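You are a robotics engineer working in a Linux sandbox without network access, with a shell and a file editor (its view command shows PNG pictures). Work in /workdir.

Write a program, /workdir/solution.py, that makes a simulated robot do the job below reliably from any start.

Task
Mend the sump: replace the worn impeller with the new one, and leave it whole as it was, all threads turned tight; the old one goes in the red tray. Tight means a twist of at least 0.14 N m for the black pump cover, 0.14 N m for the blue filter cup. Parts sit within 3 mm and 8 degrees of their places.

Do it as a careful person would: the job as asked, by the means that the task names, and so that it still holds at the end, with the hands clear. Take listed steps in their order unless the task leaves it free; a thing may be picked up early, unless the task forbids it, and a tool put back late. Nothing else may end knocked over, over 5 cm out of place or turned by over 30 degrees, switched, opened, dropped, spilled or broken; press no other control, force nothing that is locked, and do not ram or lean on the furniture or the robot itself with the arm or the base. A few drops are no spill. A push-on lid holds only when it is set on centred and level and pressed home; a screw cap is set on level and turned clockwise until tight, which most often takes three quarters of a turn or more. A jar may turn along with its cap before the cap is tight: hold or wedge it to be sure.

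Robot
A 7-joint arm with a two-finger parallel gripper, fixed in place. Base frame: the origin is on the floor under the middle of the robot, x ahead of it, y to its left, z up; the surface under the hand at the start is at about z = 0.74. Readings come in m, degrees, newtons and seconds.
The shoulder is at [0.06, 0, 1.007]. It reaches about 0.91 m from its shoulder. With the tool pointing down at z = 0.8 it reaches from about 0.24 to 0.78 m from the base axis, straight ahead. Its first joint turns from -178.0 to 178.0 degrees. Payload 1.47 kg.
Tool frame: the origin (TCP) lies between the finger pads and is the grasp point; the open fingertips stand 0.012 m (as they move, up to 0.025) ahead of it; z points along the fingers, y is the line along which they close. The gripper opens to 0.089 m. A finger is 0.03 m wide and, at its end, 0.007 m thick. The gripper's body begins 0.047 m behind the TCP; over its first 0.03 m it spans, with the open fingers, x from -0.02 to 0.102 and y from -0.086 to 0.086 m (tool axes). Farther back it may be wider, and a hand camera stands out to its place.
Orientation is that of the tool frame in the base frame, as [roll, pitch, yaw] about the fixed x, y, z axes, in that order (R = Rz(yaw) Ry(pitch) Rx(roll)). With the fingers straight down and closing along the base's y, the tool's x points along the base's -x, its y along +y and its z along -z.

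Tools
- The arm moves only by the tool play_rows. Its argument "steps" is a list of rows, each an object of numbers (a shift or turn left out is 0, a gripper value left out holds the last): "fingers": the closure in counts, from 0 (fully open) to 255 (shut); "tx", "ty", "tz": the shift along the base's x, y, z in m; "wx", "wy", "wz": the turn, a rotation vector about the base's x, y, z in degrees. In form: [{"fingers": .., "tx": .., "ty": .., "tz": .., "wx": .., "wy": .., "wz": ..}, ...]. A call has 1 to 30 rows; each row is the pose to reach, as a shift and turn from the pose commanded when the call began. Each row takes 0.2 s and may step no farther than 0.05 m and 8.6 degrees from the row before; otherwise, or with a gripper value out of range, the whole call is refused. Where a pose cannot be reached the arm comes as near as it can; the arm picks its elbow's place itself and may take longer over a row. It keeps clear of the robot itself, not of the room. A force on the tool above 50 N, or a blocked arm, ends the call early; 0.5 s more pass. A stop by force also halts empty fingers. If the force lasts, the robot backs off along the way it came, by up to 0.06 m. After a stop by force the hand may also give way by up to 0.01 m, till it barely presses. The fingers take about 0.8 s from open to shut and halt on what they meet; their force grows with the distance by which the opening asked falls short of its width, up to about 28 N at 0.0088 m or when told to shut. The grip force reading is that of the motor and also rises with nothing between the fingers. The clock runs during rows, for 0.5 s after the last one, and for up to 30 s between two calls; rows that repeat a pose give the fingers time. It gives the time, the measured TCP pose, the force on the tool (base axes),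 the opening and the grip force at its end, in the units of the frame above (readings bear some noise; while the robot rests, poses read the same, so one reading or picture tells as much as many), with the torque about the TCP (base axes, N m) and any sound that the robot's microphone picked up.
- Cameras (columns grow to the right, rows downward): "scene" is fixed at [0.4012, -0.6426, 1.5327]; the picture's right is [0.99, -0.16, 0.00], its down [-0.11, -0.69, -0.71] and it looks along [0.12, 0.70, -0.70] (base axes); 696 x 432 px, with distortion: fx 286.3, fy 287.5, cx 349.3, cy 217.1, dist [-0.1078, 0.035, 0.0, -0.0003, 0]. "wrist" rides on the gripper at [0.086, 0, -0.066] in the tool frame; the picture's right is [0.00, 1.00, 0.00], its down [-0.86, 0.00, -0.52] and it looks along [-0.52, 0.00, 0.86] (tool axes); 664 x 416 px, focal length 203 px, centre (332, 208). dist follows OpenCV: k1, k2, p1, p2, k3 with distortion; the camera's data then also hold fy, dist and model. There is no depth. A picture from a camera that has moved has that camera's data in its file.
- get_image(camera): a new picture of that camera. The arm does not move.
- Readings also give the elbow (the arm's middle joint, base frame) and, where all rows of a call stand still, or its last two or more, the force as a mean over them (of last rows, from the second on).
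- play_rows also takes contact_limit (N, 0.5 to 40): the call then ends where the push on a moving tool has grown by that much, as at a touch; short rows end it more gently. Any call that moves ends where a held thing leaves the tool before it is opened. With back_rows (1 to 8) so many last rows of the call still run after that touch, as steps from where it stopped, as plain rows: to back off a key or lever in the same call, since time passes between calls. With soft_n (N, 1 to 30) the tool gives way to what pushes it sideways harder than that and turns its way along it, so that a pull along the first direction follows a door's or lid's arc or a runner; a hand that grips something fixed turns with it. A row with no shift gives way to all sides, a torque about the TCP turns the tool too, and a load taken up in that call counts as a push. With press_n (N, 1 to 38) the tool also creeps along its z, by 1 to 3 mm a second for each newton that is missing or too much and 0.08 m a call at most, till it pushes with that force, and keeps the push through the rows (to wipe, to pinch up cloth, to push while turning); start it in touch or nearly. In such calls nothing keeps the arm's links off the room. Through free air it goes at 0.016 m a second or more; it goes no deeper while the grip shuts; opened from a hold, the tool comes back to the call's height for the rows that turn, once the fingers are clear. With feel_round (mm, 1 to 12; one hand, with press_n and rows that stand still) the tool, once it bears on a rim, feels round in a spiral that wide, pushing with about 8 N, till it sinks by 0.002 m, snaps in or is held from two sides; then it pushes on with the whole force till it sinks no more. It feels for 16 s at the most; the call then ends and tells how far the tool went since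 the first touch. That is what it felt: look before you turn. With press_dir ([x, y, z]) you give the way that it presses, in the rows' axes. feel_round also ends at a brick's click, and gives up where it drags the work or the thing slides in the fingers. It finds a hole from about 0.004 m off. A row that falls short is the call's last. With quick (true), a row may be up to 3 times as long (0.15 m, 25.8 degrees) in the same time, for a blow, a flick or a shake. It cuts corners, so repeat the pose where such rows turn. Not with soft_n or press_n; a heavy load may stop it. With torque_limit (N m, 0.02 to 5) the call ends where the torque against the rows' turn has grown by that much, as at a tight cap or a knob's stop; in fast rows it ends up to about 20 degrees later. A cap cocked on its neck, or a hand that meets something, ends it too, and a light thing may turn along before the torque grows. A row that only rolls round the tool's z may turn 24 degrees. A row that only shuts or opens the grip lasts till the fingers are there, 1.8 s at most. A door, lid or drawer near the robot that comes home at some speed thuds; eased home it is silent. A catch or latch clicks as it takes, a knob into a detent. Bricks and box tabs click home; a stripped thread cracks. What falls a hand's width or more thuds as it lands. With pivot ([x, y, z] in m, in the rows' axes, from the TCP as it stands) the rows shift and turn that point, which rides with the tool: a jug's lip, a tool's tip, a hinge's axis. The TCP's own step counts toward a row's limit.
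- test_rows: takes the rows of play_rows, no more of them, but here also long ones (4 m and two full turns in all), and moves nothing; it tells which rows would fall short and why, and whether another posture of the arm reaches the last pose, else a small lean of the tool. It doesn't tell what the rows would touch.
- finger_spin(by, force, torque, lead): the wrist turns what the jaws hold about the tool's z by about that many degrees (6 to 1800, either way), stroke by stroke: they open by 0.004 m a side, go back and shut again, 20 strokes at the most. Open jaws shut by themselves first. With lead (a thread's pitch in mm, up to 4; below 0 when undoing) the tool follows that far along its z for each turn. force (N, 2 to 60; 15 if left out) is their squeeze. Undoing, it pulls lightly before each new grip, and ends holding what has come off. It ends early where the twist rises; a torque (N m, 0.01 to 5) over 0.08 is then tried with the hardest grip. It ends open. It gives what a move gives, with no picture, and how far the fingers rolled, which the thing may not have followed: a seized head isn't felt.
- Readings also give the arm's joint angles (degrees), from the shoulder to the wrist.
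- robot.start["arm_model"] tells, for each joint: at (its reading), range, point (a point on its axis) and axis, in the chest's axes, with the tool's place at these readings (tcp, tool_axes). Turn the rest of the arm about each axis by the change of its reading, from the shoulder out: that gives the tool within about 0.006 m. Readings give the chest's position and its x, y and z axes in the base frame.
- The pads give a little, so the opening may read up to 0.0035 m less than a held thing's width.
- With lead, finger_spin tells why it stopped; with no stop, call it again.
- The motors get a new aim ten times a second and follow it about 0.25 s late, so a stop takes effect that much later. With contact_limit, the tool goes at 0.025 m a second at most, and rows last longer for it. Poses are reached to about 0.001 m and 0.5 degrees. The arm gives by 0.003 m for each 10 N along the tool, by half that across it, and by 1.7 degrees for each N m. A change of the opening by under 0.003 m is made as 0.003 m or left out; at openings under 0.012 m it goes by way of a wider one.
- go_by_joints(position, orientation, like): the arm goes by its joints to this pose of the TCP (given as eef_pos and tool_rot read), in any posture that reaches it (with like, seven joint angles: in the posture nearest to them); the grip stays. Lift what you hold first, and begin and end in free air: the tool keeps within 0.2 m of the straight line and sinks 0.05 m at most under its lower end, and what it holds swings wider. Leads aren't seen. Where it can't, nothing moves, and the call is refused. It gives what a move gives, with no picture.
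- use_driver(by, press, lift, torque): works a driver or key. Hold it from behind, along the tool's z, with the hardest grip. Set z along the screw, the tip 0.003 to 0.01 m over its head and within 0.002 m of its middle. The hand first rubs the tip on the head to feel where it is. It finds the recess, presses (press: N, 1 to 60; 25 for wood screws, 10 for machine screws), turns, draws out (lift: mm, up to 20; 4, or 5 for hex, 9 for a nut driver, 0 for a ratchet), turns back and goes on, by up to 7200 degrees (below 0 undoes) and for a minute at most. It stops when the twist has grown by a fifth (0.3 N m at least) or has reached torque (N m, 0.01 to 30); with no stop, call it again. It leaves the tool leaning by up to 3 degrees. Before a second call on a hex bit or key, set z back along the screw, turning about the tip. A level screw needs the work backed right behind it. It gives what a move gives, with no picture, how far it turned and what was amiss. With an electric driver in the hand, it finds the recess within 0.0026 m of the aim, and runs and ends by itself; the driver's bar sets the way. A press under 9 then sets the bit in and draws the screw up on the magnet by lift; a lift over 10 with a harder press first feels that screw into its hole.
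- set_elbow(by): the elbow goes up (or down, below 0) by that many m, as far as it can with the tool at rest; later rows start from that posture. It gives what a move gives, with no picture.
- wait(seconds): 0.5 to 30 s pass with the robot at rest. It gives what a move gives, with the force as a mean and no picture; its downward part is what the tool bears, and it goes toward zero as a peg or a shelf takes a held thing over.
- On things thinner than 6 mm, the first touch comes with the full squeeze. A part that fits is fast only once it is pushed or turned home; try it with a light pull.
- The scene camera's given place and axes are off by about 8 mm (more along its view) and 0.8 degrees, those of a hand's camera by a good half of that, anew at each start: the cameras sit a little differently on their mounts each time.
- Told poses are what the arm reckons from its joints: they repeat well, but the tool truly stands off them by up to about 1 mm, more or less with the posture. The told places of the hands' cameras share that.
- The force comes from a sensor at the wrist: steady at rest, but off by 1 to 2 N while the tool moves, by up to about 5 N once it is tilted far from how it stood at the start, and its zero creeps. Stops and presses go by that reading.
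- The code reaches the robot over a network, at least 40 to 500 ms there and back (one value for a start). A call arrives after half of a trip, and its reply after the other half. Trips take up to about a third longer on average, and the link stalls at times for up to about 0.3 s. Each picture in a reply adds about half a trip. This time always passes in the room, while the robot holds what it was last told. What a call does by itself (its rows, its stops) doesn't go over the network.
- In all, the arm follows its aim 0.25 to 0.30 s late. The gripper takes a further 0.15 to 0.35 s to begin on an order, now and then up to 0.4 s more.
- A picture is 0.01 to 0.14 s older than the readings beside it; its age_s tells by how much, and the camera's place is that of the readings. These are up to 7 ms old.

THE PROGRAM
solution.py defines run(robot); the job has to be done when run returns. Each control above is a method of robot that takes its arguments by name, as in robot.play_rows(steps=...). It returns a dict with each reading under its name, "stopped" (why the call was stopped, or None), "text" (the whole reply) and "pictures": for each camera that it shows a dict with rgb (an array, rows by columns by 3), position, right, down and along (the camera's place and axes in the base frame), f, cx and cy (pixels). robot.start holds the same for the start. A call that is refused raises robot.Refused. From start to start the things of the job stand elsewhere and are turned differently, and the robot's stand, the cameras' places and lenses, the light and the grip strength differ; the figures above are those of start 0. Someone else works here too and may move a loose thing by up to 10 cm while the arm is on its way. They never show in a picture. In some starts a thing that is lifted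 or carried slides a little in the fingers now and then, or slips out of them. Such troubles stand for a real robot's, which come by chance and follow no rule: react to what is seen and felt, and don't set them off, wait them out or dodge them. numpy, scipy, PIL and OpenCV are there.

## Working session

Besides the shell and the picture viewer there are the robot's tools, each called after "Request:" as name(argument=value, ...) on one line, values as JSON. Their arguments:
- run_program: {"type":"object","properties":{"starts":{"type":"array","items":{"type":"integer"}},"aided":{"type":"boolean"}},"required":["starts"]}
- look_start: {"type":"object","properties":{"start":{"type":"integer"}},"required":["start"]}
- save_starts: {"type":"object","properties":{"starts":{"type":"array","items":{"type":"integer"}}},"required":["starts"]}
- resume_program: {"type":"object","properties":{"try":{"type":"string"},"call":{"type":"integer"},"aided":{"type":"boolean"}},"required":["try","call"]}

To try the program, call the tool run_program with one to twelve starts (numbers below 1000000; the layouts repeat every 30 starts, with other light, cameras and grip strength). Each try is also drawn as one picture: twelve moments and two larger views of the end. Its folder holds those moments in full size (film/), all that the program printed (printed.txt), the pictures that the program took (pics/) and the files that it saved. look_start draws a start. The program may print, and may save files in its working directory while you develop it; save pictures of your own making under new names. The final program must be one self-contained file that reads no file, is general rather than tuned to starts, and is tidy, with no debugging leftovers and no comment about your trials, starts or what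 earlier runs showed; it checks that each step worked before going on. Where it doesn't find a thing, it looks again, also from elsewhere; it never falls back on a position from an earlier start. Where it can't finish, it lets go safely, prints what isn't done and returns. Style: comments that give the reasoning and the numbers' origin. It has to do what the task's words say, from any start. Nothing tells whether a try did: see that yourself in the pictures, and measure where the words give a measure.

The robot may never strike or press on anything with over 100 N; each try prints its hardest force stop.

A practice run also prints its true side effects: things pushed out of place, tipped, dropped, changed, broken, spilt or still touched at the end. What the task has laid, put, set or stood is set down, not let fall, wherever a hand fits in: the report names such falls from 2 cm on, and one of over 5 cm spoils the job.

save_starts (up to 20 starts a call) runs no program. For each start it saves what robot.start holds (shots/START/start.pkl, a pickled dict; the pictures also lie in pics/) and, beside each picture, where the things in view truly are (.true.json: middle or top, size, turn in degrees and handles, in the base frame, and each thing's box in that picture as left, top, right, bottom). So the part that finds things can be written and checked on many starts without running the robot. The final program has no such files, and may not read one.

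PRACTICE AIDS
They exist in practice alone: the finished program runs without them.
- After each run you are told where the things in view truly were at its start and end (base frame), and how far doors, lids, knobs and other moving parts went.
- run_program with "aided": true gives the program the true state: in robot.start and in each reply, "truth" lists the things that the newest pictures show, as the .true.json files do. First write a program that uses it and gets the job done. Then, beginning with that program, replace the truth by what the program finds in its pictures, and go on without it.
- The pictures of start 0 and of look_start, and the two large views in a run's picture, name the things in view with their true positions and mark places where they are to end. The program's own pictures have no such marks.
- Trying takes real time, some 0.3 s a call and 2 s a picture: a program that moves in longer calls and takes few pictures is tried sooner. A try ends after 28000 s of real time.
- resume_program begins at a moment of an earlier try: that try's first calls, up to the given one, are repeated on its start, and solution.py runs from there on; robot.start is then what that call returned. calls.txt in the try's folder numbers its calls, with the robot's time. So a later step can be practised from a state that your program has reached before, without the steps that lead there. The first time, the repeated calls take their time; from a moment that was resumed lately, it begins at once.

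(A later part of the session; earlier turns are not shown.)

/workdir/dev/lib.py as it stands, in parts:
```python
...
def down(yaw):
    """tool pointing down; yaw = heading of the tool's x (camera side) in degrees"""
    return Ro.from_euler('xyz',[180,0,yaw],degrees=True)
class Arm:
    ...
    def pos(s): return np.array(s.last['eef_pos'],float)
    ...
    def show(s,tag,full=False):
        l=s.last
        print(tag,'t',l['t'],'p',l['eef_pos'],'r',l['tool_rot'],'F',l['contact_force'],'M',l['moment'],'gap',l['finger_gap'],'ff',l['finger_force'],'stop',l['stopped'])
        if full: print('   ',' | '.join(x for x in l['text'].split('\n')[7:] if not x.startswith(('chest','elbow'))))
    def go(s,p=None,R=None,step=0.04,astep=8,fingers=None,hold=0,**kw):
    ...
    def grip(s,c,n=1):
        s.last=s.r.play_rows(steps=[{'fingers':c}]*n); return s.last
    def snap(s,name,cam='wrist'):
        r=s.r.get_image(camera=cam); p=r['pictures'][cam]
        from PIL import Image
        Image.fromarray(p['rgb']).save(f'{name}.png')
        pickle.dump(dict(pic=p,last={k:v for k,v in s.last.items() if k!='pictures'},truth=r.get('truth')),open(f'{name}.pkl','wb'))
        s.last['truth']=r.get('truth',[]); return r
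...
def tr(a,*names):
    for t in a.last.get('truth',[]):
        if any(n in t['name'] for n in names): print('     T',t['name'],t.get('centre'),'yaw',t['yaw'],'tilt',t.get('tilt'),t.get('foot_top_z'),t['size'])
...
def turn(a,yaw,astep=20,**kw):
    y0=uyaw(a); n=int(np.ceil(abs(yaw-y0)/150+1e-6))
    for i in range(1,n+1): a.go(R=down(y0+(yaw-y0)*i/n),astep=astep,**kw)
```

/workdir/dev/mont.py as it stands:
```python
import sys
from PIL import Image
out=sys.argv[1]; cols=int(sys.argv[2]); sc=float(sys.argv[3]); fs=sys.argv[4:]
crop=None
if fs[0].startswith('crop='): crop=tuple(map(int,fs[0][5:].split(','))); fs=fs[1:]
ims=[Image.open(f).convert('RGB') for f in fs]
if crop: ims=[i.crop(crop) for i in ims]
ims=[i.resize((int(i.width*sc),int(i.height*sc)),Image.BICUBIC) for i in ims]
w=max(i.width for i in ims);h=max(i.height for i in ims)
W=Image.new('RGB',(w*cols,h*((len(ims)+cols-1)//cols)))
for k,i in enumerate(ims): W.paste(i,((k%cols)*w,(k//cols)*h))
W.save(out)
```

Request:
resume_program(try="012_start4", call=243, aided=true)

```text
start 4: the program ran to its end; ended at 426 s after 45 calls; force stops 0; side effects: none; picture: runs/013_start4/film.png
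truly, at the start (base frame, m): new impeller middle [0.607, -0.344, 0.752], turned 100.0 degrees; steel screen middle [0.65, -0.06, 0.821], turned -90.0 degrees; yellow bearing ring middle [0.65, -0.06, 0.85], turned -90.0 degrees; grey spray arm middle [0.65, -0.06, 0.864], turned -90.0 degrees; black pump cover middle [0.65, -0.06, 0.83], turned -90.0 degrees; blue filter cup middle [0.584, -0.06, 0.805], turned -90.0 degrees; red hub cap middle [0.65, -0.06, 0.882], turned -90.0 degrees; sump tray top [0.76, 0.24, 0.744], turned -90.0 degrees
truly, at the end (base frame, m): new impeller middle [0.607, -0.344, 0.752], turned 100.0 degrees; steel screen middle [0.461, -0.261, 0.749], turned -91.0 degrees; grey spray arm middle [0.36, 0.14, 0.748], turned -90.0 degrees; black pump cover middle [0.62, 0.16, 0.794], turned -90.0 degrees; blue filter cup middle [0.521, 0.24, 0.769], turned 90.0 degrees; red hub cap middle [0.501, 0.08, 0.748], turned -90.0 degrees; worn impeller middle [0.766, 0.241, 0.756], turned -92.0 degrees; sump tray top [0.76, 0.24, 0.744], turned -90.0 degrees; red tray middle [0.76, 0.24, 0.752], turned -90.0 degrees; sump leaflet middle [0.855, -0.393, 0.873], turned -98.0 degrees
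5]
up t 374.7 p [0.6497, -0.0606, 0.825] r [-179.8, 0.1, -89.8] F [-0.1, 0.2, -0.1] M [-0.04, -0.01, -0.01] gap 0.018 ff 27.9 stop None
     T worn impeller [0.65, -0.06, 0.8] yaw -90.0 tilt 0 [0.788, 0.813] [0.054, 0.054, 0.025]
up t 376.1 p [0.6496, -0.0606, 0.8266] r [-179.8, 0.1, -89.8] F [-0.1, 0.1, -0.2] M [-0.03, -0.01, -0.01] gap 0.018 ff 27.9 stop None
     T worn impeller [0.65, -0.06, 0.802] yaw -90.0 tilt 0 [0.79, 0.815] [0.054, 0.054, 0.025]
up t 377.5 p [0.6496, -0.0603, 0.8289] r [-179.8, 0.1, -89.8] F [0.0, 0.2, -0.3] M [-0.03, 0.0, 0.0] gap 0.018 ff 27.4 stop None
     T worn impeller [0.65, -0.06, 0.804] yaw -90.0 tilt 0 [0.791, 0.816] [0.054, 0.054, 0.025]
up t 378.9 p [0.6498, -0.0605, 0.8302] r [-179.8, 0.1, -89.8] F [0.0, 0.2, -0.3] M [-0.04, 0.0, -0.01] gap 0.018 ff 27.6 stop None
     T worn impeller [0.65, -0.06, 0.806] yaw -90.0 tilt 0 [0.793, 0.818] [0.054, 0.054, 0.025]
up t 380.3 p [0.6498, -0.0606, 0.8324] r [-179.8, 0.1, -89.8] F [0.0, 0.2, -0.1] M [-0.04, 0.0, 0.0] gap 0.018 ff 28.2 stop None
     T worn impeller [0.65, -0.06, 0.808] yaw -90.0 tilt 0 [0.795, 0.82] [0.054, 0.054, 0.025]
up t 381.6 p [0.6498, -0.0604, 0.8353] r [-179.8, 0.1, -89.8] F [0.0, 0.1, -0.1] M [-0.02, 0.0, -0.01] gap 0.018 ff 27.5 stop None
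     T worn impeller [0.65, -0.06, 0.811] yaw -90.0 tilt 0 [0.798, 0.823] [0.054, 0.054, 0.025]
tray t 398.0 p [0.7193, 0.1587, 0.9001] r [-165.8, 4.8, -89.4] F [-0.5, 0.0, -0.4] M [-0.01, -0.06, -0.01] gap 0.018 ff 27.9 stop None
tray t 399.8 p [0.7598, 0.2388, 0.82] r [-165.7, 4.9, -89.3] F [-0.7, -0.2, -1.0] M [0.04, -0.12, 0.0] gap 0.018 ff 27.4 stop None
    joint angles: [11.4, 53.8, 12.0, 66.4, -12.8, 45.9, 114.9] | joints allow a turn about the tool's z of: [80.0, -310.0]
tray t 403.0 p [0.7594, 0.2385, 0.7862] r [-165.7, 4.8, -89.3] F [-0.5, -0.1, -0.1] M [-0.01, -0.04, -0.01] gap 0.018 ff 27.7 stop stopped in row 2: the force on the tool changed by as much as was asked; the commanded pose now lies on the row's line, as far along as the tool got
    joint angles: [11.8, 56.7, 11.1, 66.8, -12.9, 42.5, 115.0] | joints allow a turn about the tool's z of: [80.0, -310.0] | stopped in row 2: the force on the tool changed by as much as was asked; the commanded pose now lies on the row's line, as far along as the tool got
     T worn impeller [0.766, 0.241, 0.763] yaw -90.0 tilt 14 [0.742, 0.783] [0.054, 0.054, 0.025]
     T worn impeller [0.766, 0.241, 0.756] yaw -92.0 tilt 0 [0.744, 0.769] [0.054, 0.054, 0.025]
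```

```bash
cd /workdir/runs/013_start4; tail -1 calls.txt; head -8 printed.txt | cut -c1-140; python3 /workdir/dev/mont.py /tmp/m2.png 3 3 crop=250,130,414,310 g0.png u0.png tr1.png sh0.png sh1.png sh2.png
```

```text
288 425.9 s play_rows
dn t 364.4 p [0.65, -0.0592, 0.813] r [-179.9, 0.1, -89.8] F [-0.5, 0.2, 0.9] M [-0.05, 0.0, -0.01] gap 0.0328 ff 0.0 stop stopped in row 1:
g t 367.0 p [0.65, -0.0605, 0.8152] r [-179.8, 0.1, -89.8] F [-0.7, 0.3, 0.1] M [-0.05, 0.0, -0.01] gap 0.018 ff 27.9 stop None
up t 369.0 p [0.6498, -0.0605, 0.8171] r [-179.8, 0.1, -89.8] F [-0.4, 0.2, -0.1] M [-0.05, 0.0, 0.0] gap 0.018 ff 27.5 stop None
     T worn impeller [0.65, -0.06, 0.793] yaw -90.0 tilt 0 [0.78, 0.805] [0.054, 0.054, 0.025]
up t 370.4 p [0.6499, -0.0606, 0.8193] r [-179.8, 0.1, -89.8] F [-0.3, 0.1, 0.0] M [-0.02, -0.03, -0.01] gap 0.018 ff 28.2 stop None
     T worn impeller [0.65, -0.06, 0.794] yaw -90.0 tilt 0 [0.782, 0.807] [0.054, 0.054, 0.025]
up t 371.8 p [0.6499, -0.0607, 0.821] r [-179.8, 0.1, -89.8] F [-0.2, 0.1, -0.1] M [-0.03, -0.02, -0.01] gap 0.018 ff 27.5 stop None
     T worn impeller [0.65, -0.06, 0.796] yaw -90.0 tilt 0 [0.784, 0.809] [0.054, 0.054, 0.025]
```

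View /tmp/m2.png

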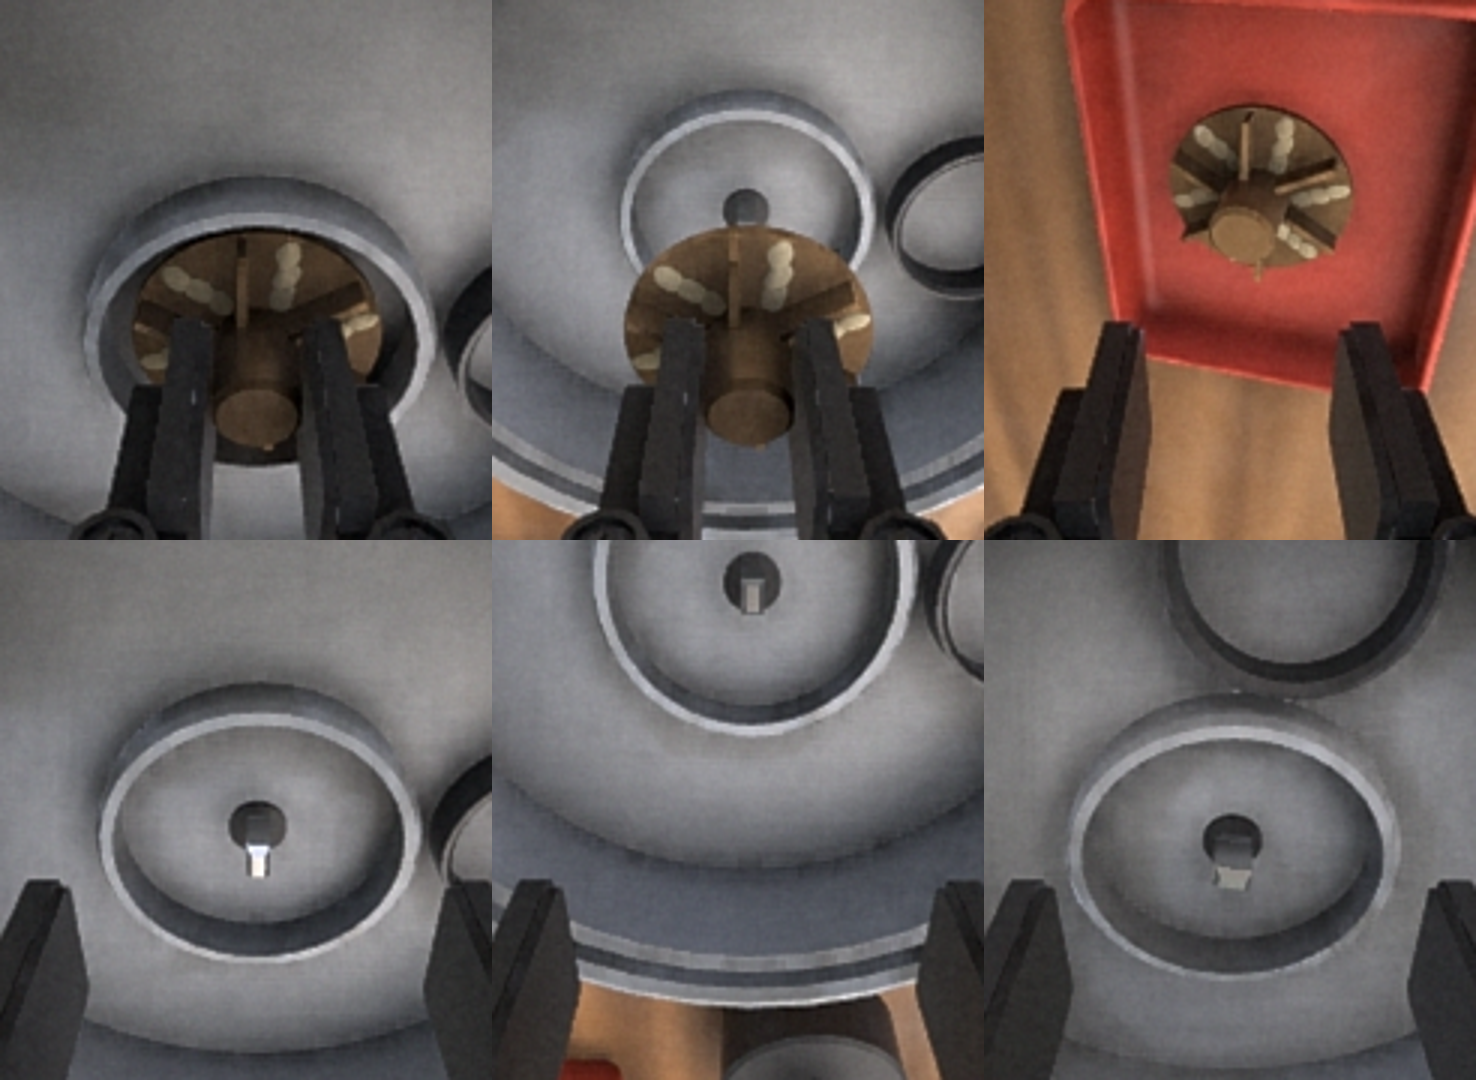

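```bash
cd /workdir; cat > dev/e8.py <<'E'
def run(robot):
    a=Arm(robot); ys=-0.06; Y=-90
    a.go([0.607,-0.344,0.93],down(-80)); a.grip(160); a.go([0.607,-0.344,0.79]); a.go([0.607,-0.344,0.7785],hold=2); a.show('pre'); a.grip(255); a.show('g'); a.snap('g0'); tr(a,'new')
    a.go([0.607,-0.344,0.88]); a.go([0.65,ys,0.88],down(-90)); a.go([0.65,ys,0.84],hold=2); a.snap('g1'); tr(a,'new')
    for yaw,dx,dy in [(-30,0,0),(-150,0,0),(-70,0,0),(-80,0,0),(-85,0,0),(-90,0,0),(-90,0.001,0),(-90,0.002,0),(-90,0.003,0),(-90,0,0.001),(-90,0,0.002),(-90,0,0.003),(-90,0,0)]:
        a.go([0.65+dx,ys+dy,0.836],down(yaw),astep=20,hold=1); p=a.pos
        a.go([0.65+dx,ys+dy,0.812],step=0.002,contact_limit=4); print(yaw,dx,dy,p,end=' '); a.show(''); tr(a,'new')
        if (yaw,dx,dy)!=(-90,0,0): a.go(a.p+[0,0,0.012])
    a.go(a.p+[0,0,-0.003],hold=2); a.show('press'); tr(a,'new')
    a.go(a.p+[0,0,0.003]); a.grip(150); a.go([0.65,ys,0.86]); a.snap('done'); tr(a,'new')
E
cat dev/lib.py dev/e8.py > solution.py
```

```text
(no output)
```

Request:
resume_program(try="013_start4", call=288, aided=true)

```text
start 4: the program crashed; ended at 458 s after 20 calls; force stops 0; side effects: sump impeller is still touched; picture: runs/014_start4/film.png
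truly, at the start (base frame, m): new impeller middle [0.607, -0.344, 0.752], turned 100.0 degrees; steel screen middle [0.65, -0.06, 0.821], turned -90.0 degrees; yellow bearing ring middle [0.65, -0.06, 0.85], turned -90.0 degrees; grey spray arm middle [0.65, -0.06, 0.864], turned -90.0 degrees; black pump cover middle [0.65, -0.06, 0.83], turned -90.0 degrees; blue filter cup middle [0.584, -0.06, 0.805], turned -90.0 degrees; red hub cap middle [0.65, -0.06, 0.882], turned -90.0 degrees; sump tray top [0.76, 0.24, 0.744], turned -90.0 degrees
truly, at the end (base frame, m): new impeller middle [0.651, -0.061, 0.814], turned 110.0 degrees; steel screen middle [0.461, -0.261, 0.749], turned -91.0 degrees; grey spray arm middle [0.36, 0.14, 0.748], turned -90.0 degrees; black pump cover middle [0.62, 0.16, 0.794], turned -90.0 degrees; blue filter cup middle [0.521, 0.24, 0.769], turned 90.0 degrees; red hub cap middle [0.501, 0.08, 0.748], turned -90.0 degrees; worn impeller middle [0.766, 0.241, 0.756], turned -92.0 degrees; sump tray top [0.76, 0.24, 0.744], turned -90.0 degrees; red tray middle [0.76, 0.24, 0.752], turned -90.0 degrees; sump leaflet middle [0.855, -0.393, 0.873], turned -98.0 degrees
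pre t 432.8 p [0.6072, -0.3437, 0.7791] r [179.9, 0.1, -80.3] F [-0.3, 0.0, 0.1] M [-0.01, -0.04, 0.0] gap 0.0328 ff 0.0 stop None
g t 434.4 p [0.6071, -0.3437, 0.7791] r [179.9, 0.1, -80.3] F [-0.3, 0.1, 0.1] M [-0.02, -0.04, 0.0] gap 0.018 ff 28.3 stop None
     T new impeller [0.608, -0.344, 0.753] yaw 100.0 tilt 0 [0.74, 0.765] [0.054, 0.054, 0.025]
     T new impeller [0.651, -0.06, 0.814] yaw 90.0 tilt 0 [0.801, 0.827] [0.054, 0.054, 0.025]
-30 0 0 [ 0.6502 -0.0598  0.8365]  t 446.6 p [0.6506, -0.061, 0.8302] r [-179.9, -0.1, -30.4] F [-0.5, -0.1, 0.7] M [-0.03, -0.02, -0.01] gap 0.018 ff 27.7 stop stopped in row 6: the force on the tool changed by as much as was asked; the commanded pose now lies on the row's line, as far along as the tool got
     T new impeller [0.652, -0.061, 0.804] yaw 150.0 tilt 0 [0.791, 0.816] [0.054, 0.054, 0.025]
-150 0 0 [ 0.6494 -0.0595  0.8361]  t 451.6 p [0.6498, -0.0589, 0.831] r [-179.9, 0.1, -149.7] F [-0.4, 0.2, 0.6] M [-0.04, -0.01, 0.0] gap 0.018 ff 27.6 stop stopped in row 5: the force on the tool changed by as much as was asked; the commanded pose now lies on the row's line, as far along as the tool got
     T new impeller [0.65, -0.059, 0.804] yaw 31.0 tilt 0 [0.792, 0.817] [0.054, 0.054, 0.025]
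-70 0 0 [ 0.6494 -0.0603  0.836 ]  t 456.4 p [0.6495, -0.0606, 0.8293] r [-179.9, 0.1, -70.3] F [-0.3, 0.0, 0.6] M [-0.02, -0.04, -0.01] gap 0.018 ff 27.9 stop stopped in row 6: the force on the tool changed by as much as was asked; the commanded pose now lies on the row's line, as far along as the tool got
     T new impeller [0.65, -0.061, 0.803] yaw 110.0 tilt 0 [0.79, 0.815] [0.054, 0.054, 0.025]
Traceback (most recent call last):
  File "solution.py", line 73, in run
    a.go([0.65+dx,ys+dy,0.836],down(yaw),astep=20,hold=1); p=a.pos
    ~~~~^^^^^^^^^^^^^^^^^^^^^^^^^^^^^^^^^^^^^^^^^^^^^^^^^
  File "solution.py", line 31, in go
    s.last=s.r.play_rows(steps=rows,**kw)
           ~~~~~~~~~~~~~^^^^^^^^^^^^^^^^^
Refused: row 1 steps farther than a row can; nothing moved
```

```bash
cd /workdir; sed -i 's/,astep=20,hold=1/,hold=1/; s/(-30,0,0),(-150,0,0),(-70,0,0),//' dev/e8.py;  cat dev/lib.py dev/e8.py > solution.py
```

```text
(no output)
```

Request:
resume_program(try="013_start4", call=288, aided=true)

```text
start 4: the program ran to its end; ended at 490 s after 43 calls; force stops 0; side effects: none; picture: runs/015_start4/film.png
truly, at the start (base frame, m): new impeller middle [0.607, -0.344, 0.752], turned 100.0 degrees; steel screen middle [0.65, -0.06, 0.821], turned -90.0 degrees; yellow bearing ring middle [0.65, -0.06, 0.85], turned -90.0 degrees; grey spray arm middle [0.65, -0.06, 0.864], turned -90.0 degrees; black pump cover middle [0.65, -0.06, 0.83], turned -90.0 degrees; blue filter cup middle [0.584, -0.06, 0.805], turned -90.0 degrees; red hub cap middle [0.65, -0.06, 0.882], turned -90.0 degrees; sump tray top [0.76, 0.24, 0.744], turned -90.0 degrees
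truly, at the end (base frame, m): new impeller middle [0.65, -0.06, 0.79], turned 90.0 degrees; steel screen middle [0.461, -0.261, 0.749], turned -91.0 degrees; yellow bearing ring middle [0.501, 0.16, 0.746], turned -90.0 degrees; grey spray arm middle [0.36, 0.14, 0.748], turned -90.0 degrees; black pump cover middle [0.62, 0.16, 0.794], turned -90.0 degrees; red hub cap middle [0.501, 0.08, 0.748], turned -90.0 degrees; red tray middle [0.76, 0.24, 0.752], turned -90.0 degrees; sump leaflet middle [0.855, -0.393, 0.873], turned -98.0 degrees
ded pose now lies on the row's line, as far along as the tool got
     T new impeller [0.654, -0.06, 0.805] yaw 90.0 tilt 0 [0.792, 0.817] [0.054, 0.054, 0.025]
-90 0.003 0 [ 0.6519 -0.0599  0.8356]  t 465.9 p [0.6518, -0.0599, 0.8302] r [179.8, -0.1, -90.1] F [-0.9, 0.1, 0.2] M [-0.01, -0.02, 0.0] gap 0.018 ff 28.0 stop stopped in row 5: the force on the tool changed by as much as was asked; the commanded pose now lies on the row's line, as far along as the tool got
     T new impeller [0.652, -0.06, 0.804] yaw 90.0 tilt 0 [0.791, 0.816] [0.054, 0.054, 0.025]
-90 0 0.001 [ 0.65   -0.0585  0.8362]  t 470.1 p [0.6498, -0.0598, 0.8284] r [-179.8, 0.4, -90.1] F [-0.6, -0.6, 0.1] M [-0.01, -0.04, -0.01] gap 0.018 ff 28.4 stop stopped in row 7: the force on the tool changed by as much as was asked; the commanded pose now lies on the row's line, as far along as the tool got
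     T new impeller [0.65, -0.06, 0.802] yaw 90.0 tilt 0 [0.789, 0.815] [0.054, 0.054, 0.025]
-90 0 0.002 [ 0.651  -0.057   0.8369]  t 474.3 p [0.6512, -0.057, 0.8312] r [179.8, -0.1, -89.6] F [-0.3, 0.1, 0.7] M [-0.02, -0.02, 0.0] gap 0.018 ff 28.5 stop stopped in row 6: the force on the tool changed by as much as was asked; the commanded pose now lies on the row's line, as far along as the tool got
     T new impeller [0.652, -0.057, 0.804] yaw 91.0 tilt 0 [0.792, 0.817] [0.054, 0.054, 0.025]
-90 0 0.003 [ 0.6497 -0.057   0.8353]  t 478.3 p [0.6496, -0.0569, 0.8311] r [-179.7, 0.0, -90.1] F [-0.3, 0.3, 0.5] M [-0.06, 0.01, 0.0] gap 0.018 ff 28.2 stop stopped in row 5: the force on the tool changed by as much as was asked; the commanded pose now lies on the row's line, as far along as the tool got
     T new impeller [0.65, -0.057, 0.804] yaw 90.0 tilt 0 [0.792, 0.817] [0.054, 0.054, 0.025]
-90 0 0 [ 0.65   -0.0606  0.8364]  t 483.8 p [0.65, -0.0599, 0.8172] r [179.8, 0.0, -90.1] F [-0.2, 0.2, 0.3] M [-0.04, 0.0, 0.0] gap 0.018 ff 27.9 stop stopped in row 12: the force on the tool changed by as much as was asked; the commanded pose now lies on the row's line, as far along as the tool got
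     T new impeller [0.65, -0.06, 0.791] yaw 90.0 tilt 0 [0.778, 0.803] [0.054, 0.054, 0.025]
press t 485.2 p [0.65, -0.0599, 0.8172] r [179.8, 0.0, -90.1] F [-3.1, 0.5, 5.3] M [0.0, 0.03, -0.01] gap 0.018 ff 27.9 stop None
     T new impeller [0.65, -0.06, 0.791] yaw 90.0 tilt 0 [0.778, 0.803] [0.054, 0.054, 0.025]
     T new impeller [0.65, -0.06, 0.79] yaw 90.0 tilt 0 [0.778, 0.803] [0.054, 0.054, 0.025]
```

```bash
cd /workdir; cat > dev/p.sh <<'E'
#!/bin/bash
# print the newest run's output, shortened
d=$(ls -d /workdir/runs/*_start* | sort -V | tail -1); echo $d; tail -1 $d/calls.txt
sed -e 's/stopped in row \([0-9]*\): the force on the tool changed.*/TOUCH\1/' -e 's/ \[0\.[0-9]*, 0\.[0-9]*, 0\.[0-9]*\]$//' -e 's/stop None//' $d/printed.txt | cut -c1-${1:-220}
E
chmod +x dev/p.sh; dev/p.sh
```

```text
/workdir/runs/015_start4
331 489.4 s get_image
pre t 432.8 p [0.6072, -0.3437, 0.7791] r [179.9, 0.1, -80.3] F [-0.3, 0.0, 0.1] M [-0.01, -0.04, 0.0] gap 0.0328 ff 0.0 
g t 434.4 p [0.6071, -0.3437, 0.7791] r [179.9, 0.1, -80.3] F [-0.3, 0.1, 0.1] M [-0.02, -0.04, 0.0] gap 0.018 ff 28.3 
     T new impeller [0.608, -0.344, 0.753] yaw 100.0 tilt 0 [0.74, 0.765]
     T new impeller [0.651, -0.06, 0.814] yaw 90.0 tilt 0 [0.801, 0.827]
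-80 0 0 [ 0.6504 -0.0597  0.8361]  t 446.2 p [0.6494, -0.0597, 0.8286] r [-179.7, -0.1, -80.4] F [-0.3, 0.2, 0.5] M [-0.01, -0.01, 0.0] gap 0.018 ff 27.4 stop TOUCH6
     T new impeller [0.65, -0.06, 0.802] yaw 100.0 tilt 0 [0.789, 0.815]
-85 0 0 [ 0.6509 -0.0604  0.8361]  t 450.4 p [0.6502, -0.0601, 0.8288] r [179.6, 0.0, -84.6] F [-0.7, 0.4, 0.2] M [-0.03, 0.0, 0.0] gap 0.018 ff 27.5 stop TOUCH6
     T new impeller [0.65, -0.061, 0.802] yaw 96.0 tilt 0 [0.789, 0.815]
-90 0 0 [ 0.6501 -0.0603  0.8362]  t 454.6 p [0.6496, -0.0602, 0.8279] r [-179.7, 0.0, -90.0] F [-0.3, 0.4, 0.0] M [-0.01, -0.02, 0.01] gap 0.018 ff 28.3 stop TOUCH6
     T new impeller [0.65, -0.06, 0.801] yaw 90.0 tilt 0 [0.789, 0.814]
-90 0.001 0 [ 0.6518 -0.0603  0.836 ]  t 457.7 p [0.6515, -0.0604, 0.8303] r [179.8, -0.1, -90.1] F [-0.8, 0.0, 0.2] M [-0.01, 0.0, -0.01] gap 0.018 ff 28.0 stop TOUCH6
     T new impeller [0.652, -0.061, 0.804] yaw 90.0 tilt 0 [0.791, 0.816]
-90 0.002 0 [ 0.6524 -0.06    0.8362]  t 461.8 p [0.6532, -0.0601, 0.831] r [-179.8, 0.0, -90.1] F [-0.5, 0.2, 0.6] M [-0.03, -0.03, 0.0] gap 0.018 ff 28.0 stop TOUCH5
     T new impeller [0.654, -0.06, 0.805] yaw 90.0 tilt 0 [0.792, 0.817]
-90 0.003 0 [ 0.6519 -0.0599  0.8356]  t 465.9 p [0.6518, -0.0599, 0.8302] r [179.8, -0.1, -90.1] F [-0.9, 0.1, 0.2] M [-0.01, -0.02, 0.0] gap 0.018 ff 28.0 stop TOUCH5
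     T new impeller [0.652, -0.06, 0.804] yaw 90.0 tilt 0 [0.791, 0.816]
-90 0 0.001 [ 0.65   -0.0585  0.8362]  t 470.1 p [0.6498, -0.0598, 0.8284] r [-179.8, 0.4, -90.1] F [-0.6, -0.6, 0.1] M [-0.01, -0.04, -0.01] gap 0.018 ff 28.4 stop TOUCH7
     T new impeller [0.65, -0.06, 0.802] yaw 90.0 tilt 0 [0.789, 0.815]
-90 0 0.002 [ 0.651  -0.057   0.8369]  t 474.3 p [0.6512, -0.057, 0.8312] r [179.8, -0.1, -89.6] F [-0.3, 0.1, 0.7] M [-0.02, -0.02, 0.0] gap 0.018 ff 28.5 stop TOUCH6
     T new impeller [0.652, -0.057, 0.804] yaw 91.0 tilt 0 [0.792, 0.817]
-90 0 0.003 [ 0.6497 -0.057   0.8353]  t 478.3 p [0.6496, -0.0569, 0.8311] r [-179.7, 0.0, -90.1] F [-0.3, 0.3, 0.5] M [-0.06, 0.01, 0.0] gap 0.018 ff 28.2 stop TOUCH5
     T new impeller [0.65, -0.057, 0.804] yaw 90.0 tilt 0 [0.792, 0.817]
-90 0 0 [ 0.65   -0.0606  0.8364]  t 483.8 p [0.65, -0.0599, 0.8172] r [179.8, 0.0, -90.1] F [-0.2, 0.2, 0.3] M [-0.04, 0.0, 0.0] gap 0.018 ff 27.9 stop TOUCH12
     T new impeller [0.65, -0.06, 0.791] yaw 90.0 tilt 0 [0.778, 0.803]
press t 485.2 p [0.65, -0.0599, 0.8172] r [179.8, 0.0, -90.1] F [-3.1, 0.5, 5.3] M [0.0, 0.03, -0.01] gap 0.018 ff 27.9 
     T new impeller [0.65, -0.06, 0.791] yaw 90.0 tilt 0 [0.778, 0.803]
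     T new impeller [0.65, -0.06, 0.79] yaw 90.0 tilt 0 [0.778, 0.803]
```

```bash
cd /workdir; cat > dev/e9.py <<'E'
def run(robot):
    a=Arm(robot); ys=-0.06; Y=-90
    a.grip(120); a.go([0.65,ys,0.95]); a.go([0.62,0.16,0.95],down(-90)); a.go([0.62,0.16,0.8075],hold=1); a.grip(255); a.show('g'); a.snap('g0'); tr(a,'cover')
    a.go([0.62,0.16,0.95]); a.go([0.65,ys,0.95]); turn(a,90); a.go([0.65,ys,0.87],hold=1); a.show('above'); a.snap('g1'); tr(a,'cover')
    a.go([0.65,ys,0.84],step=0.002,contact_limit=5); a.show('set',True); tr(a,'cover')
    a.go(a.p+[0,0,-0.002],hold=1); a.show('pr'); tr(a,'cover')
    tot=0
    for k in range(8):
        a.go(a.p+[0,0,-0.004*30/360],Ro.from_euler('z',-30,degrees=True)*a.R,hold=2); tot+=30; a.show(str(tot)); tr(a,'cover')
        if abs(a.last['moment'][2])>0.1: break
    a.go(a.p+[0,0,0.002]); a.grip(120); turn(a,90); a.grip(255); a.show('re')
    for k in range(40):
        d=15 if abs(a.last['moment'][2])<0.05 else 4
        a.go(a.p+[0,0,-0.004*d/360],Ro.from_euler('z',-d,degrees=True)*a.R,hold=2); tot+=d; a.show(str(tot),'crack' in a.last['text']); tr(a,'cover')
        if abs(a.last['moment'][2])>0.45: break
E
cat dev/lib.py dev/e9.py > solution.py
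```

```text
(no output)
```

Request:
resume_program(try="015_start4", call=330, aided=true)

```text
start 4: the program ran to its end; ended at 555 s after 39 calls; force stops 0; side effects: sump cover is still touched; picture: runs/016_start4/film.png
truly, at the start (base frame, m): new impeller middle [0.607, -0.344, 0.752], turned 100.0 degrees; steel screen middle [0.65, -0.06, 0.821], turned -90.0 degrees; yellow bearing ring middle [0.65, -0.06, 0.85], turned -90.0 degrees; grey spray arm middle [0.65, -0.06, 0.864], turned -90.0 degrees; black pump cover middle [0.65, -0.06, 0.83], turned -90.0 degrees; blue filter cup middle [0.584, -0.06, 0.805], turned -90.0 degrees; red hub cap middle [0.65, -0.06, 0.882], turned -90.0 degrees; sump tray top [0.76, 0.24, 0.744], turned -90.0 degrees
truly, at the end (base frame, m): steel screen middle [0.461, -0.261, 0.749], turned -91.0 degrees; grey spray arm middle [0.36, 0.14, 0.748], turned -90.0 degrees; black pump cover middle [0.65, -0.06, 0.83], turned 90.0 degrees; blue filter cup middle [0.521, 0.24, 0.769], turned 90.0 degrees; red hub cap middle [0.501, 0.08, 0.748], turned -90.0 degrees; worn impeller middle [0.766, 0.241, 0.756], turned -92.0 degrees; sump tray top [0.76, 0.24, 0.744], turned -90.0 degrees; red tray middle [0.76, 0.24, 0.752], turned -90.0 degrees; sump leaflet middle [0.855, -0.393, 0.873], turned -98.0 degrees
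 -0.0601, 0.8455] r [-179.9, 0.2, 60.3] F [-3.6, 0.7, 1.0] M [-0.02, -0.05, 0.02] gap 0.03 ff 28.0 stop None
     T black pump cover [0.65, -0.06, 0.831] yaw -180.0 tilt 0 [0.777, 0.885] [0.082, 0.082, 0.108]
285 t 541.5 p [0.6502, -0.0603, 0.8453] r [-179.9, 0.2, 45.5] F [-3.4, 0.5, 0.9] M [-0.06, -0.05, 0.03] gap 0.03 ff 27.7 stop None
     T black pump cover [0.65, -0.06, 0.831] yaw 165.0 tilt 0 [0.777, 0.885] [0.082, 0.082, 0.108]
300 t 543.1 p [0.6501, -0.0604, 0.8452] r [-179.9, 0.2, 30.5] F [0.0, 0.3, 0.0] M [-0.05, -0.01, -0.02] gap 0.03 ff 28.2 stop None
     T black pump cover [0.65, -0.06, 0.831] yaw 150.0 tilt 0 [0.777, 0.885] [0.082, 0.082, 0.108]
315 t 544.7 p [0.6502, -0.0606, 0.845] r [-180.0, 0.2, 15.2] F [-0.1, 0.1, 0.2] M [-0.04, -0.01, -0.03] gap 0.03 ff 27.7 stop None
     T black pump cover [0.65, -0.06, 0.831] yaw 135.0 tilt 0 [0.777, 0.885] [0.082, 0.082, 0.108]
330 t 546.3 p [0.6502, -0.0607, 0.8448] r [180.0, 0.2, 0.1] F [-0.2, 0.2, 0.2] M [-0.04, -0.04, -0.03] gap 0.03 ff 27.5 stop None
     T black pump cover [0.65, -0.06, 0.83] yaw 120.0 tilt 0 [0.776, 0.884] [0.082, 0.082, 0.108]
345 t 547.9 p [0.6502, -0.0606, 0.8447] r [-180.0, 0.2, -14.6] F [-0.1, -0.4, 0.2] M [-0.01, 0.0, 0.11] gap 0.03 ff 28.5 stop None
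     T black pump cover [0.65, -0.06, 0.83] yaw 105.0 tilt 0 [0.776, 0.884] [0.082, 0.082, 0.108]
349 t 549.3 p [0.6502, -0.0607, 0.8447] r [180.0, 0.2, -18.4] F [-0.2, -0.2, 0.2] M [-0.04, -0.02, 0.17] gap 0.03 ff 27.2 stop None
     T black pump cover [0.65, -0.06, 0.83] yaw 101.0 tilt 0 [0.776, 0.884] [0.082, 0.082, 0.108]
353 t 550.7 p [0.6501, -0.0607, 0.8447] r [-180.0, 0.2, -22.3] F [0.1, -2.3, 0.1] M [-0.04, -0.03, 0.23] gap 0.03 ff 27.9 stop None
     T black pump cover [0.65, -0.06, 0.83] yaw 98.0 tilt 0 [0.776, 0.884] [0.082, 0.082, 0.108]
357 t 552.1 p [0.6501, -0.0607, 0.8446] r [180.0, 0.2, -26.2] F [0.1, -2.3, 0.2] M [-0.02, -0.02, 0.24] gap 0.03 ff 27.7 stop None
     T black pump cover [0.65, -0.06, 0.83] yaw 94.0 tilt 0 [0.776, 0.884] [0.082, 0.082, 0.108]
361 t 553.5 p [0.6501, -0.0607, 0.8446] r [179.9, 0.2, -29.9] F [0.0, -2.9, 0.2] M [-0.01, -0.01, 0.34] gap 0.03 ff 27.5 stop None
     T black pump cover [0.65, -0.06, 0.83] yaw 90.0 tilt 0 [0.776, 0.884] [0.082, 0.082, 0.108]
365 t 554.9 p [0.6504, -0.0609, 0.8446] r [179.8, 0.2, -33.7] F [0.5, -2.7, 0.2] M [-0.05, 0.03, 0.49] gap 0.0296 ff 27.8 stop None
     T black pump cover [0.65, -0.06, 0.83] yaw 90.0 tilt 0 [0.776, 0.884] [0.082, 0.082, 0.108]
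```

```bash
cd /workdir; dev/p.sh | paste - - | sed -e 's/T black pump cover//' -e 's/gap.*ff/ff/' | cut -c1-220
```

```text
/workdir/runs/016_start4	369 554.9 s play_rows
g t 497.4 p [0.621, 0.1597, 0.8085] r [179.8, -0.1, -90.1] F [0.1, 0.1, 0.1] M [-0.01, -0.02, -0.01] ff 28.3 	      [0.621, 0.16, 0.794] yaw -89.0 tilt 0 [0.74, 0.848]
above t 506.8 p [0.6508, -0.0601, 0.8708] r [179.8, 0.1, 89.8] F [-0.4, 0.1, -0.7] M [-0.02, -0.06, 0.0] ff 27.6 	      [0.651, -0.059, 0.856] yaw 90.0 tilt 0 [0.802, 0.911]
set t 510.9 p [0.6497, -0.0608, 0.8487] r [-180.0, 0.0, 89.8] F [-0.2, -0.2, 0.4] M [0.02, 0.03, -0.02] ff 27.3 stop TOUCH14	    joint angles: [-29.7, 33.9, 29.1, 94.8, -19.1, 56.3, -83.8] | joints allow a turn about the
      [0.65, -0.06, 0.834] yaw 90.0 tilt 0 [0.78, 0.888]	pr t 512.1 p [0.6498, -0.0608, 0.8486] r [-180.0, 0.1, 89.8] F [-4.3, -1.3, 4.5] M [0.04, 0.07, 0.0] ff 27.9 
      [0.65, -0.06, 0.834] yaw 90.0 tilt 0 [0.78, 0.888]	30 t 514.2 p [0.6496, -0.0608, 0.8483] r [-180.0, 0.1, 60.2] F [-5.4, -1.5, 4.3] M [-0.02, 0.01, 0.03] ff 28.3 
      [0.65, -0.06, 0.834] yaw 60.0 tilt 0 [0.78, 0.888]	60 t 516.3 p [0.6493, -0.0608, 0.8479] r [180.0, 0.2, 30.4] F [-5.0, -1.2, 4.1] M [0.01, -0.01, 0.04] ff 28.2 
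      [0.65, -0.06, 0.833] yaw 30.0 tilt 0 [0.779, 0.887]	90 t 518.3 p [0.6492, -0.0606, 0.8475] r [179.9, 0.1, 0.1] F [-4.5, -0.3, 4.2] M [-0.03, 0.2, 0.03] ff 27.5 
      [0.65, -0.06, 0.833] yaw 0.0 tilt 0 [0.779, 0.887]	120 t 520.3 p [0.6493, -0.0604, 0.8473] r [179.9, 0.1, -29.9] F [-5.3, 0.2, 4.2] M [-0.03, -0.03, 0.02] ff 28.2 
      [0.65, -0.06, 0.833] yaw -30.0 tilt 0 [0.779, 0.887]	150 t 522.3 p [0.6494, -0.0602, 0.8469] r [179.9, 0.0, -59.9] F [-4.2, 0.1, 4.4] M [-0.01, 0.26, 0.03] ff 28.1 
      [0.65, -0.06, 0.832] yaw -60.0 tilt 0 [0.778, 0.886]	180 t 524.3 p [0.6496, -0.0601, 0.8464] r [179.9, 0.0, -89.7] F [-3.9, 0.0, 4.3] M [-0.02, 0.29, 0.03] ff 27.9 
      [0.65, -0.06, 0.832] yaw -90.0 tilt 0 [0.778, 0.886]	210 t 526.3 p [0.6498, -0.0602, 0.8461] r [179.9, -0.1, -119.8] F [-3.8, 0.3, 4.2] M [-0.01, 0.26, 0.01] ff 28.1 
      [0.65, -0.06, 0.832] yaw -120.0 tilt 0 [0.778, 0.886]	240 t 528.3 p [0.6498, -0.0605, 0.846] r [-180.0, 0.0, -150.0] F [-3.8, 0.0, 4.2] M [0.01, 0.25, 0.03] ff 27.9 
      [0.65, -0.06, 0.831] yaw -150.0 tilt 0 [0.777, 0.885]	re t 536.6 p [0.6497, -0.06, 0.8458] r [-179.9, 0.1, 90.3] F [-2.8, 0.2, 1.1] M [-0.02, 0.03, -0.01] ff 27.8 
255 t 538.3 p [0.6499, -0.0601, 0.8457] r [-179.9, 0.2, 75.5] F [-3.6, 0.4, 0.8] M [-0.05, -0.05, 0.02] ff 28.4 	      [0.65, -0.06, 0.831] yaw -165.0 tilt 0 [0.777, 0.885]
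270 t 539.9 p [0.6501, -0.0601, 0.8455] r [-179.9, 0.2, 60.3] F [-3.6, 0.7, 1.0] M [-0.02, -0.05, 0.02] ff 28.0 	      [0.65, -0.06, 0.831] yaw -180.0 tilt 0 [0.777, 0.885]
285 t 541.5 p [0.6502, -0.0603, 0.8453] r [-179.9, 0.2, 45.5] F [-3.4, 0.5, 0.9] M [-0.06, -0.05, 0.03] ff 27.7 	      [0.65, -0.06, 0.831] yaw 165.0 tilt 0 [0.777, 0.885]
300 t 543.1 p [0.6501, -0.0604, 0.8452] r [-179.9, 0.2, 30.5] F [0.0, 0.3, 0.0] M [-0.05, -0.01, -0.02] ff 28.2 	      [0.65, -0.06, 0.831] yaw 150.0 tilt 0 [0.777, 0.885]
315 t 544.7 p [0.6502, -0.0606, 0.845] r [-180.0, 0.2, 15.2] F [-0.1, 0.1, 0.2] M [-0.04, -0.01, -0.03] ff 27.7 	      [0.65, -0.06, 0.831] yaw 135.0 tilt 0 [0.777, 0.885]
330 t 546.3 p [0.6502, -0.0607, 0.8448] r [180.0, 0.2, 0.1] F [-0.2, 0.2, 0.2] M [-0.04, -0.04, -0.03] ff 27.5 	      [0.65, -0.06, 0.83] yaw 120.0 tilt 0 [0.776, 0.884]
345 t 547.9 p [0.6502, -0.0606, 0.8447] r [-180.0, 0.2, -14.6] F [-0.1, -0.4, 0.2] M [-0.01, 0.0, 0.11] ff 28.5 	      [0.65, -0.06, 0.83] yaw 105.0 tilt 0 [0.776, 0.884]
349 t 549.3 p [0.6502, -0.0607, 0.8447] r [180.0, 0.2, -18.4] F [-0.2, -0.2, 0.2] M [-0.04, -0.02, 0.17] ff 27.2 	      [0.65, -0.06, 0.83] yaw 101.0 tilt 0 [0.776, 0.884]
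353 t 550.7 p [0.6501, -0.0607, 0.8447] r [-180.0, 0.2, -22.3] F [0.1, -2.3, 0.1] M [-0.04, -0.03, 0.23] ff 27.9 	      [0.65, -0.06, 0.83] yaw 98.0 tilt 0 [0.776, 0.884]
357 t 552.1 p [0.6501, -0.0607, 0.8446] r [180.0, 0.2, -26.2] F [0.1, -2.3, 0.2] M [-0.02, -0.02, 0.24] ff 27.7 	      [0.65, -0.06, 0.83] yaw 94.0 tilt 0 [0.776, 0.884]
361 t 553.5 p [0.6501, -0.0607, 0.8446] r [179.9, 0.2, -29.9] F [0.0, -2.9, 0.2] M [-0.01, -0.01, 0.34] ff 27.5 	      [0.65, -0.06, 0.83] yaw 90.0 tilt 0 [0.776, 0.884]
365 t 554.9 p [0.6504, -0.0609, 0.8446] r [179.8, 0.2, -33.7] F [0.5, -2.7, 0.2] M [-0.05, 0.03, 0.49] ff 27.8 	      [0.65, -0.06, 0.83] yaw 90.0 tilt 0 [0.776, 0.884]
```

```bash
cd /workdir; cat > dev/e10.py <<'E'
def fine(a,p,n=3,tag=''):
    p=np.array(p,float); a.go(p); errs=[]
    for i in range(n):
        e=p-a.pos; errs.append(np.round(e*1000,1).tolist())
        if np.abs(e[:2]).max()<0.00025: break
        a.go(a.p+e)
    print('   fine',errs,np.round((p-a.pos)*1000,1))
    a.p=p.copy()
def run(robot):
    a=Arm(robot); ys=-0.06; Y=-90
    a.grip(120); a.go([0.65,ys,0.95]); turn(a,-90)
    fine(a,[0.461,-0.261,0.95]); a.grip(60); fine(a,[0.461,-0.261,0.77]); a.grip(255); a.snap('s'); tr(a,'screen')
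    a.go([0.461,-0.261,0.95]); a.go([0.65,ys,0.95],down(-89))
    for dx,dy in [(0.003,0),(0,0.002),(0.001,0),(0,0)]:
        fine(a,[0.65+dx,ys+dy,0.88]); a.go([0.65+dx,ys+dy,0.838],contact_limit=5); a.show(f'scr {dx} {dy}'); tr(a,'screen')
    a.grip(60); a.go([0.65,ys,0.95]);  tr(a,'screen')
    a.grip(150); a.go([0.521,0.24,0.95]); fine(a,[0.521,0.24,0.809]); a.grip(255); a.snap('c');tr(a,'cup'); a.go([0.521,0.24,0.93]); a.go([0.584,ys,0.93]); turn(a,90)
    for dx,dy in [(0.003,0),(0,0.002),(0.001,0),(0,0)]:
        fine(a,[0.584+dx,ys+dy,0.895]); a.go([0.584+dx,ys+dy,0.84],contact_limit=5); a.show(f'cup {dx} {dy}'); tr(a,'cup')
    a.go(a.p+[0,0,-0.002]); tot=0
    for k in range(2):
        a.go(a.p+[0,0,-0.004*90/360],Ro.from_euler('z',-90,degrees=True)*a.R); tot+=90; a.show(str(tot)); tr(a,'cup')
    a.go(a.p+[0,0,0.002]); z=a.pos[2]; a.grip(180); a.go(a.p+[0,0,0.02]); turn(a,90); fine(a,[0.584,ys,z]); a.grip(255); a.show('re')
    a.go(a.p+[0,0,-0.004*135/360],Ro.from_euler('z',-135,degrees=True)*a.R); a.show('315'); tr(a,'cup')
    a.go(a.p+[0,0,-0.004*60/360],Ro.from_euler('z',-60,degrees=True)*a.R,astep=2,torque_limit=0.25); a.show('tl',True); tr(a,'cup')
    for k in range(6):
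        if abs(a.last['moment'][2])>0.4: break
        a.go(None,Ro.from_euler('z',-2,degrees=True)*a.R,hold=2); a.show('more'); tr(a,'cup')
    a.grip(180); a.go([0.584,ys,0.93]); tr(a,'cup'); turn(a,-90)
    for name,xy,op,zp,zs,zhi in [('ring',(0.501,0.16),80,0.7667,0.8705,0.915),('arm',(0.36,0.14),40,0.7664,0.8822,0.915),('cap',(0.501,0.08),100,0.7673,0.900,0.915)]:
        a.grip(op); a.go([xy[0],xy[1],0.93]); fine(a,[xy[0],xy[1],zp]); a.grip(255); a.snap(name); a.go([xy[0],xy[1],0.93]); a.go([0.65,ys,0.93])
        for dx,dy in [(0.003,0),(0,0.002),(0.001,0),(0,0)]:
            fine(a,[0.65+dx,ys+dy,zhi]); a.go([0.65+dx,ys+dy,zs-0.003],contact_limit=4); a.show(f'{name} {dx} {dy}'); tr(a,name)
        if name=='cap':
            for k in range(8):
                a.go(a.p+[0,0,-0.002],hold=2); a.show('press','click' in a.last['text']); tr(a,name)
                if a.last['contact_force'][2]>18: break
            a.go(a.pos)
        a.grip(op); a.go([0.65,ys,0.93]); tr(a,name)
E
cat dev/lib.py dev/e10.py > solution.py
```

```text
(no output)
```

Request:
resume_program(try="016_start4", call=369, aided=true)

```text
start 4: the program ran to its end; ended at 813 s after 174 calls; force stops 0; side effects: none; picture: runs/017_start4/film.png
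truly, at the start (base frame, m): new impeller middle [0.607, -0.344, 0.752], turned 100.0 degrees; steel screen middle [0.65, -0.06, 0.821], turned -90.0 degrees; yellow bearing ring middle [0.65, -0.06, 0.85], turned -90.0 degrees; grey spray arm middle [0.65, -0.06, 0.864], turned -90.0 degrees; black pump cover middle [0.65, -0.06, 0.83], turned -90.0 degrees; blue filter cup middle [0.584, -0.06, 0.805], turned -90.0 degrees; red hub cap middle [0.65, -0.06, 0.882], turned -90.0 degrees; sump tray top [0.76, 0.24, 0.744], turned -90.0 degrees
truly, at the end (base frame, m): steel screen middle [0.65, -0.061, 0.821], turned -91.0 degrees; yellow bearing ring middle [0.65, -0.061, 0.85], turned -90.0 degrees; grey spray arm middle [0.65, -0.06, 0.864], turned -90.0 degrees; black pump cover middle [0.65, -0.06, 0.83], turned 90.0 degrees; blue filter cup middle [0.584, -0.06, 0.805], turned -91.0 degrees; red hub cap middle [0.65, -0.06, 0.883], turned -90.0 degrees; worn impeller middle [0.766, 0.241, 0.756], turned -92.0 degrees; red tray middle [0.76, 0.24, 0.752], turned -90.0 degrees; sump leaflet middle [0.855, -0.393, 0.873], turned -98.0 degrees
0.6505, -0.0602, 0.9094] r [-179.9, 0.1, -90.1] F [-1.1, -0.1, 0.3] M [-0.02, -0.04, 0.01] gap 0.026 ff 28.0 stop stopped in row 1: the force on the tool changed by as much as was asked; the commanded pose now lies on the row's line, as far along as the tool got
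     T red hub cap [0.651, -0.06, 0.891] yaw -90.0 tilt 0 [0.882, 0.899] [0.026, 0.026, 0.017]
   fine [[-0.7, 0.0, -0.6], [-0.8, 0.0, -0.3], [0.3, 0.0, 0.5]] [ 0.2 -0.1 -0.3]
cap 0 0 t 798.9 p [0.6498, -0.0603, 0.9021] r [-179.9, 0.2, -90.1] F [-0.5, -0.3, 1.0] M [-0.01, -0.04, 0.01] gap 0.026 ff 27.6 stop stopped in row 1: the force on the tool changed by as much as was asked; the commanded pose now lies on the row's line, as far along as the tool got
     T red hub cap [0.65, -0.06, 0.883] yaw -90.0 tilt 1 [0.874, 0.892] [0.026, 0.026, 0.017]
press t 800.3 p [0.6498, -0.0603, 0.902] r [-179.8, 0.1, -90.1] F [-1.2, -1.2, 3.1] M [-0.02, 0.0, 0.0] gap 0.026 ff 27.8 stop None
     T red hub cap [0.65, -0.06, 0.883] yaw -90.0 tilt 1 [0.874, 0.892] [0.026, 0.026, 0.017]
press t 801.7 p [0.65, -0.0604, 0.9019] r [-179.7, 0.1, -90.1] F [-2.8, -1.1, 6.1] M [0.0, 0.01, -0.01] gap 0.026 ff 27.8 stop None
     T red hub cap [0.65, -0.06, 0.883] yaw -90.0 tilt 1 [0.874, 0.891] [0.026, 0.026, 0.017]
press t 803.1 p [0.6501, -0.0605, 0.9019] r [-179.7, 0.1, -90.1] F [-4.8, -1.1, 9.1] M [0.04, 0.05, 0.0] gap 0.026 ff 28.5 stop None
     T red hub cap [0.65, -0.06, 0.883] yaw -90.0 tilt 1 [0.874, 0.891] [0.026, 0.026, 0.017]
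press t 804.5 p [0.6501, -0.0606, 0.9018] r [-179.7, 0.1, -90.1] F [-6.5, -0.7, 12.2] M [0.01, 0.1, 0.0] gap 0.026 ff 27.9 stop None
     T red hub cap [0.65, -0.06, 0.883] yaw -90.0 tilt 1 [0.874, 0.891] [0.026, 0.026, 0.017]
press t 805.9 p [0.6501, -0.0606, 0.9018] r [-179.6, 0.1, -90.1] F [-8.2, -0.3, 15.1] M [0.01, 0.15, 0.0] gap 0.026 ff 27.9 stop None
     T red hub cap [0.65, -0.06, 0.883] yaw -90.0 tilt 1 [0.874, 0.891] [0.026, 0.026, 0.017]
press t 807.3 p [0.6501, -0.0606, 0.9017] r [-179.6, 0.1, -90.1] F [-9.8, -0.2, 18.0] M [0.03, 0.2, 0.0] gap 0.026 ff 27.9 stop None
     T red hub cap [0.65, -0.06, 0.883] yaw -90.0 tilt 1 [0.874, 0.891] [0.026, 0.026, 0.017]
press t 808.8 p [0.6501, -0.0606, 0.9016] r [-179.6, 0.1, -90.1] F [-11.5, 0.2, 20.9] M [-0.02, 0.23, 0.01] gap 0.026 ff 27.9 stop None
     T red hub cap [0.65, -0.06, 0.882] yaw -90.0 tilt 1 [0.874, 0.891] [0.026, 0.026, 0.017]
     T red hub cap [0.65, -0.06, 0.883] yaw -90.0 tilt 0 [0.874, 0.891] [0.026, 0.026, 0.017]
```

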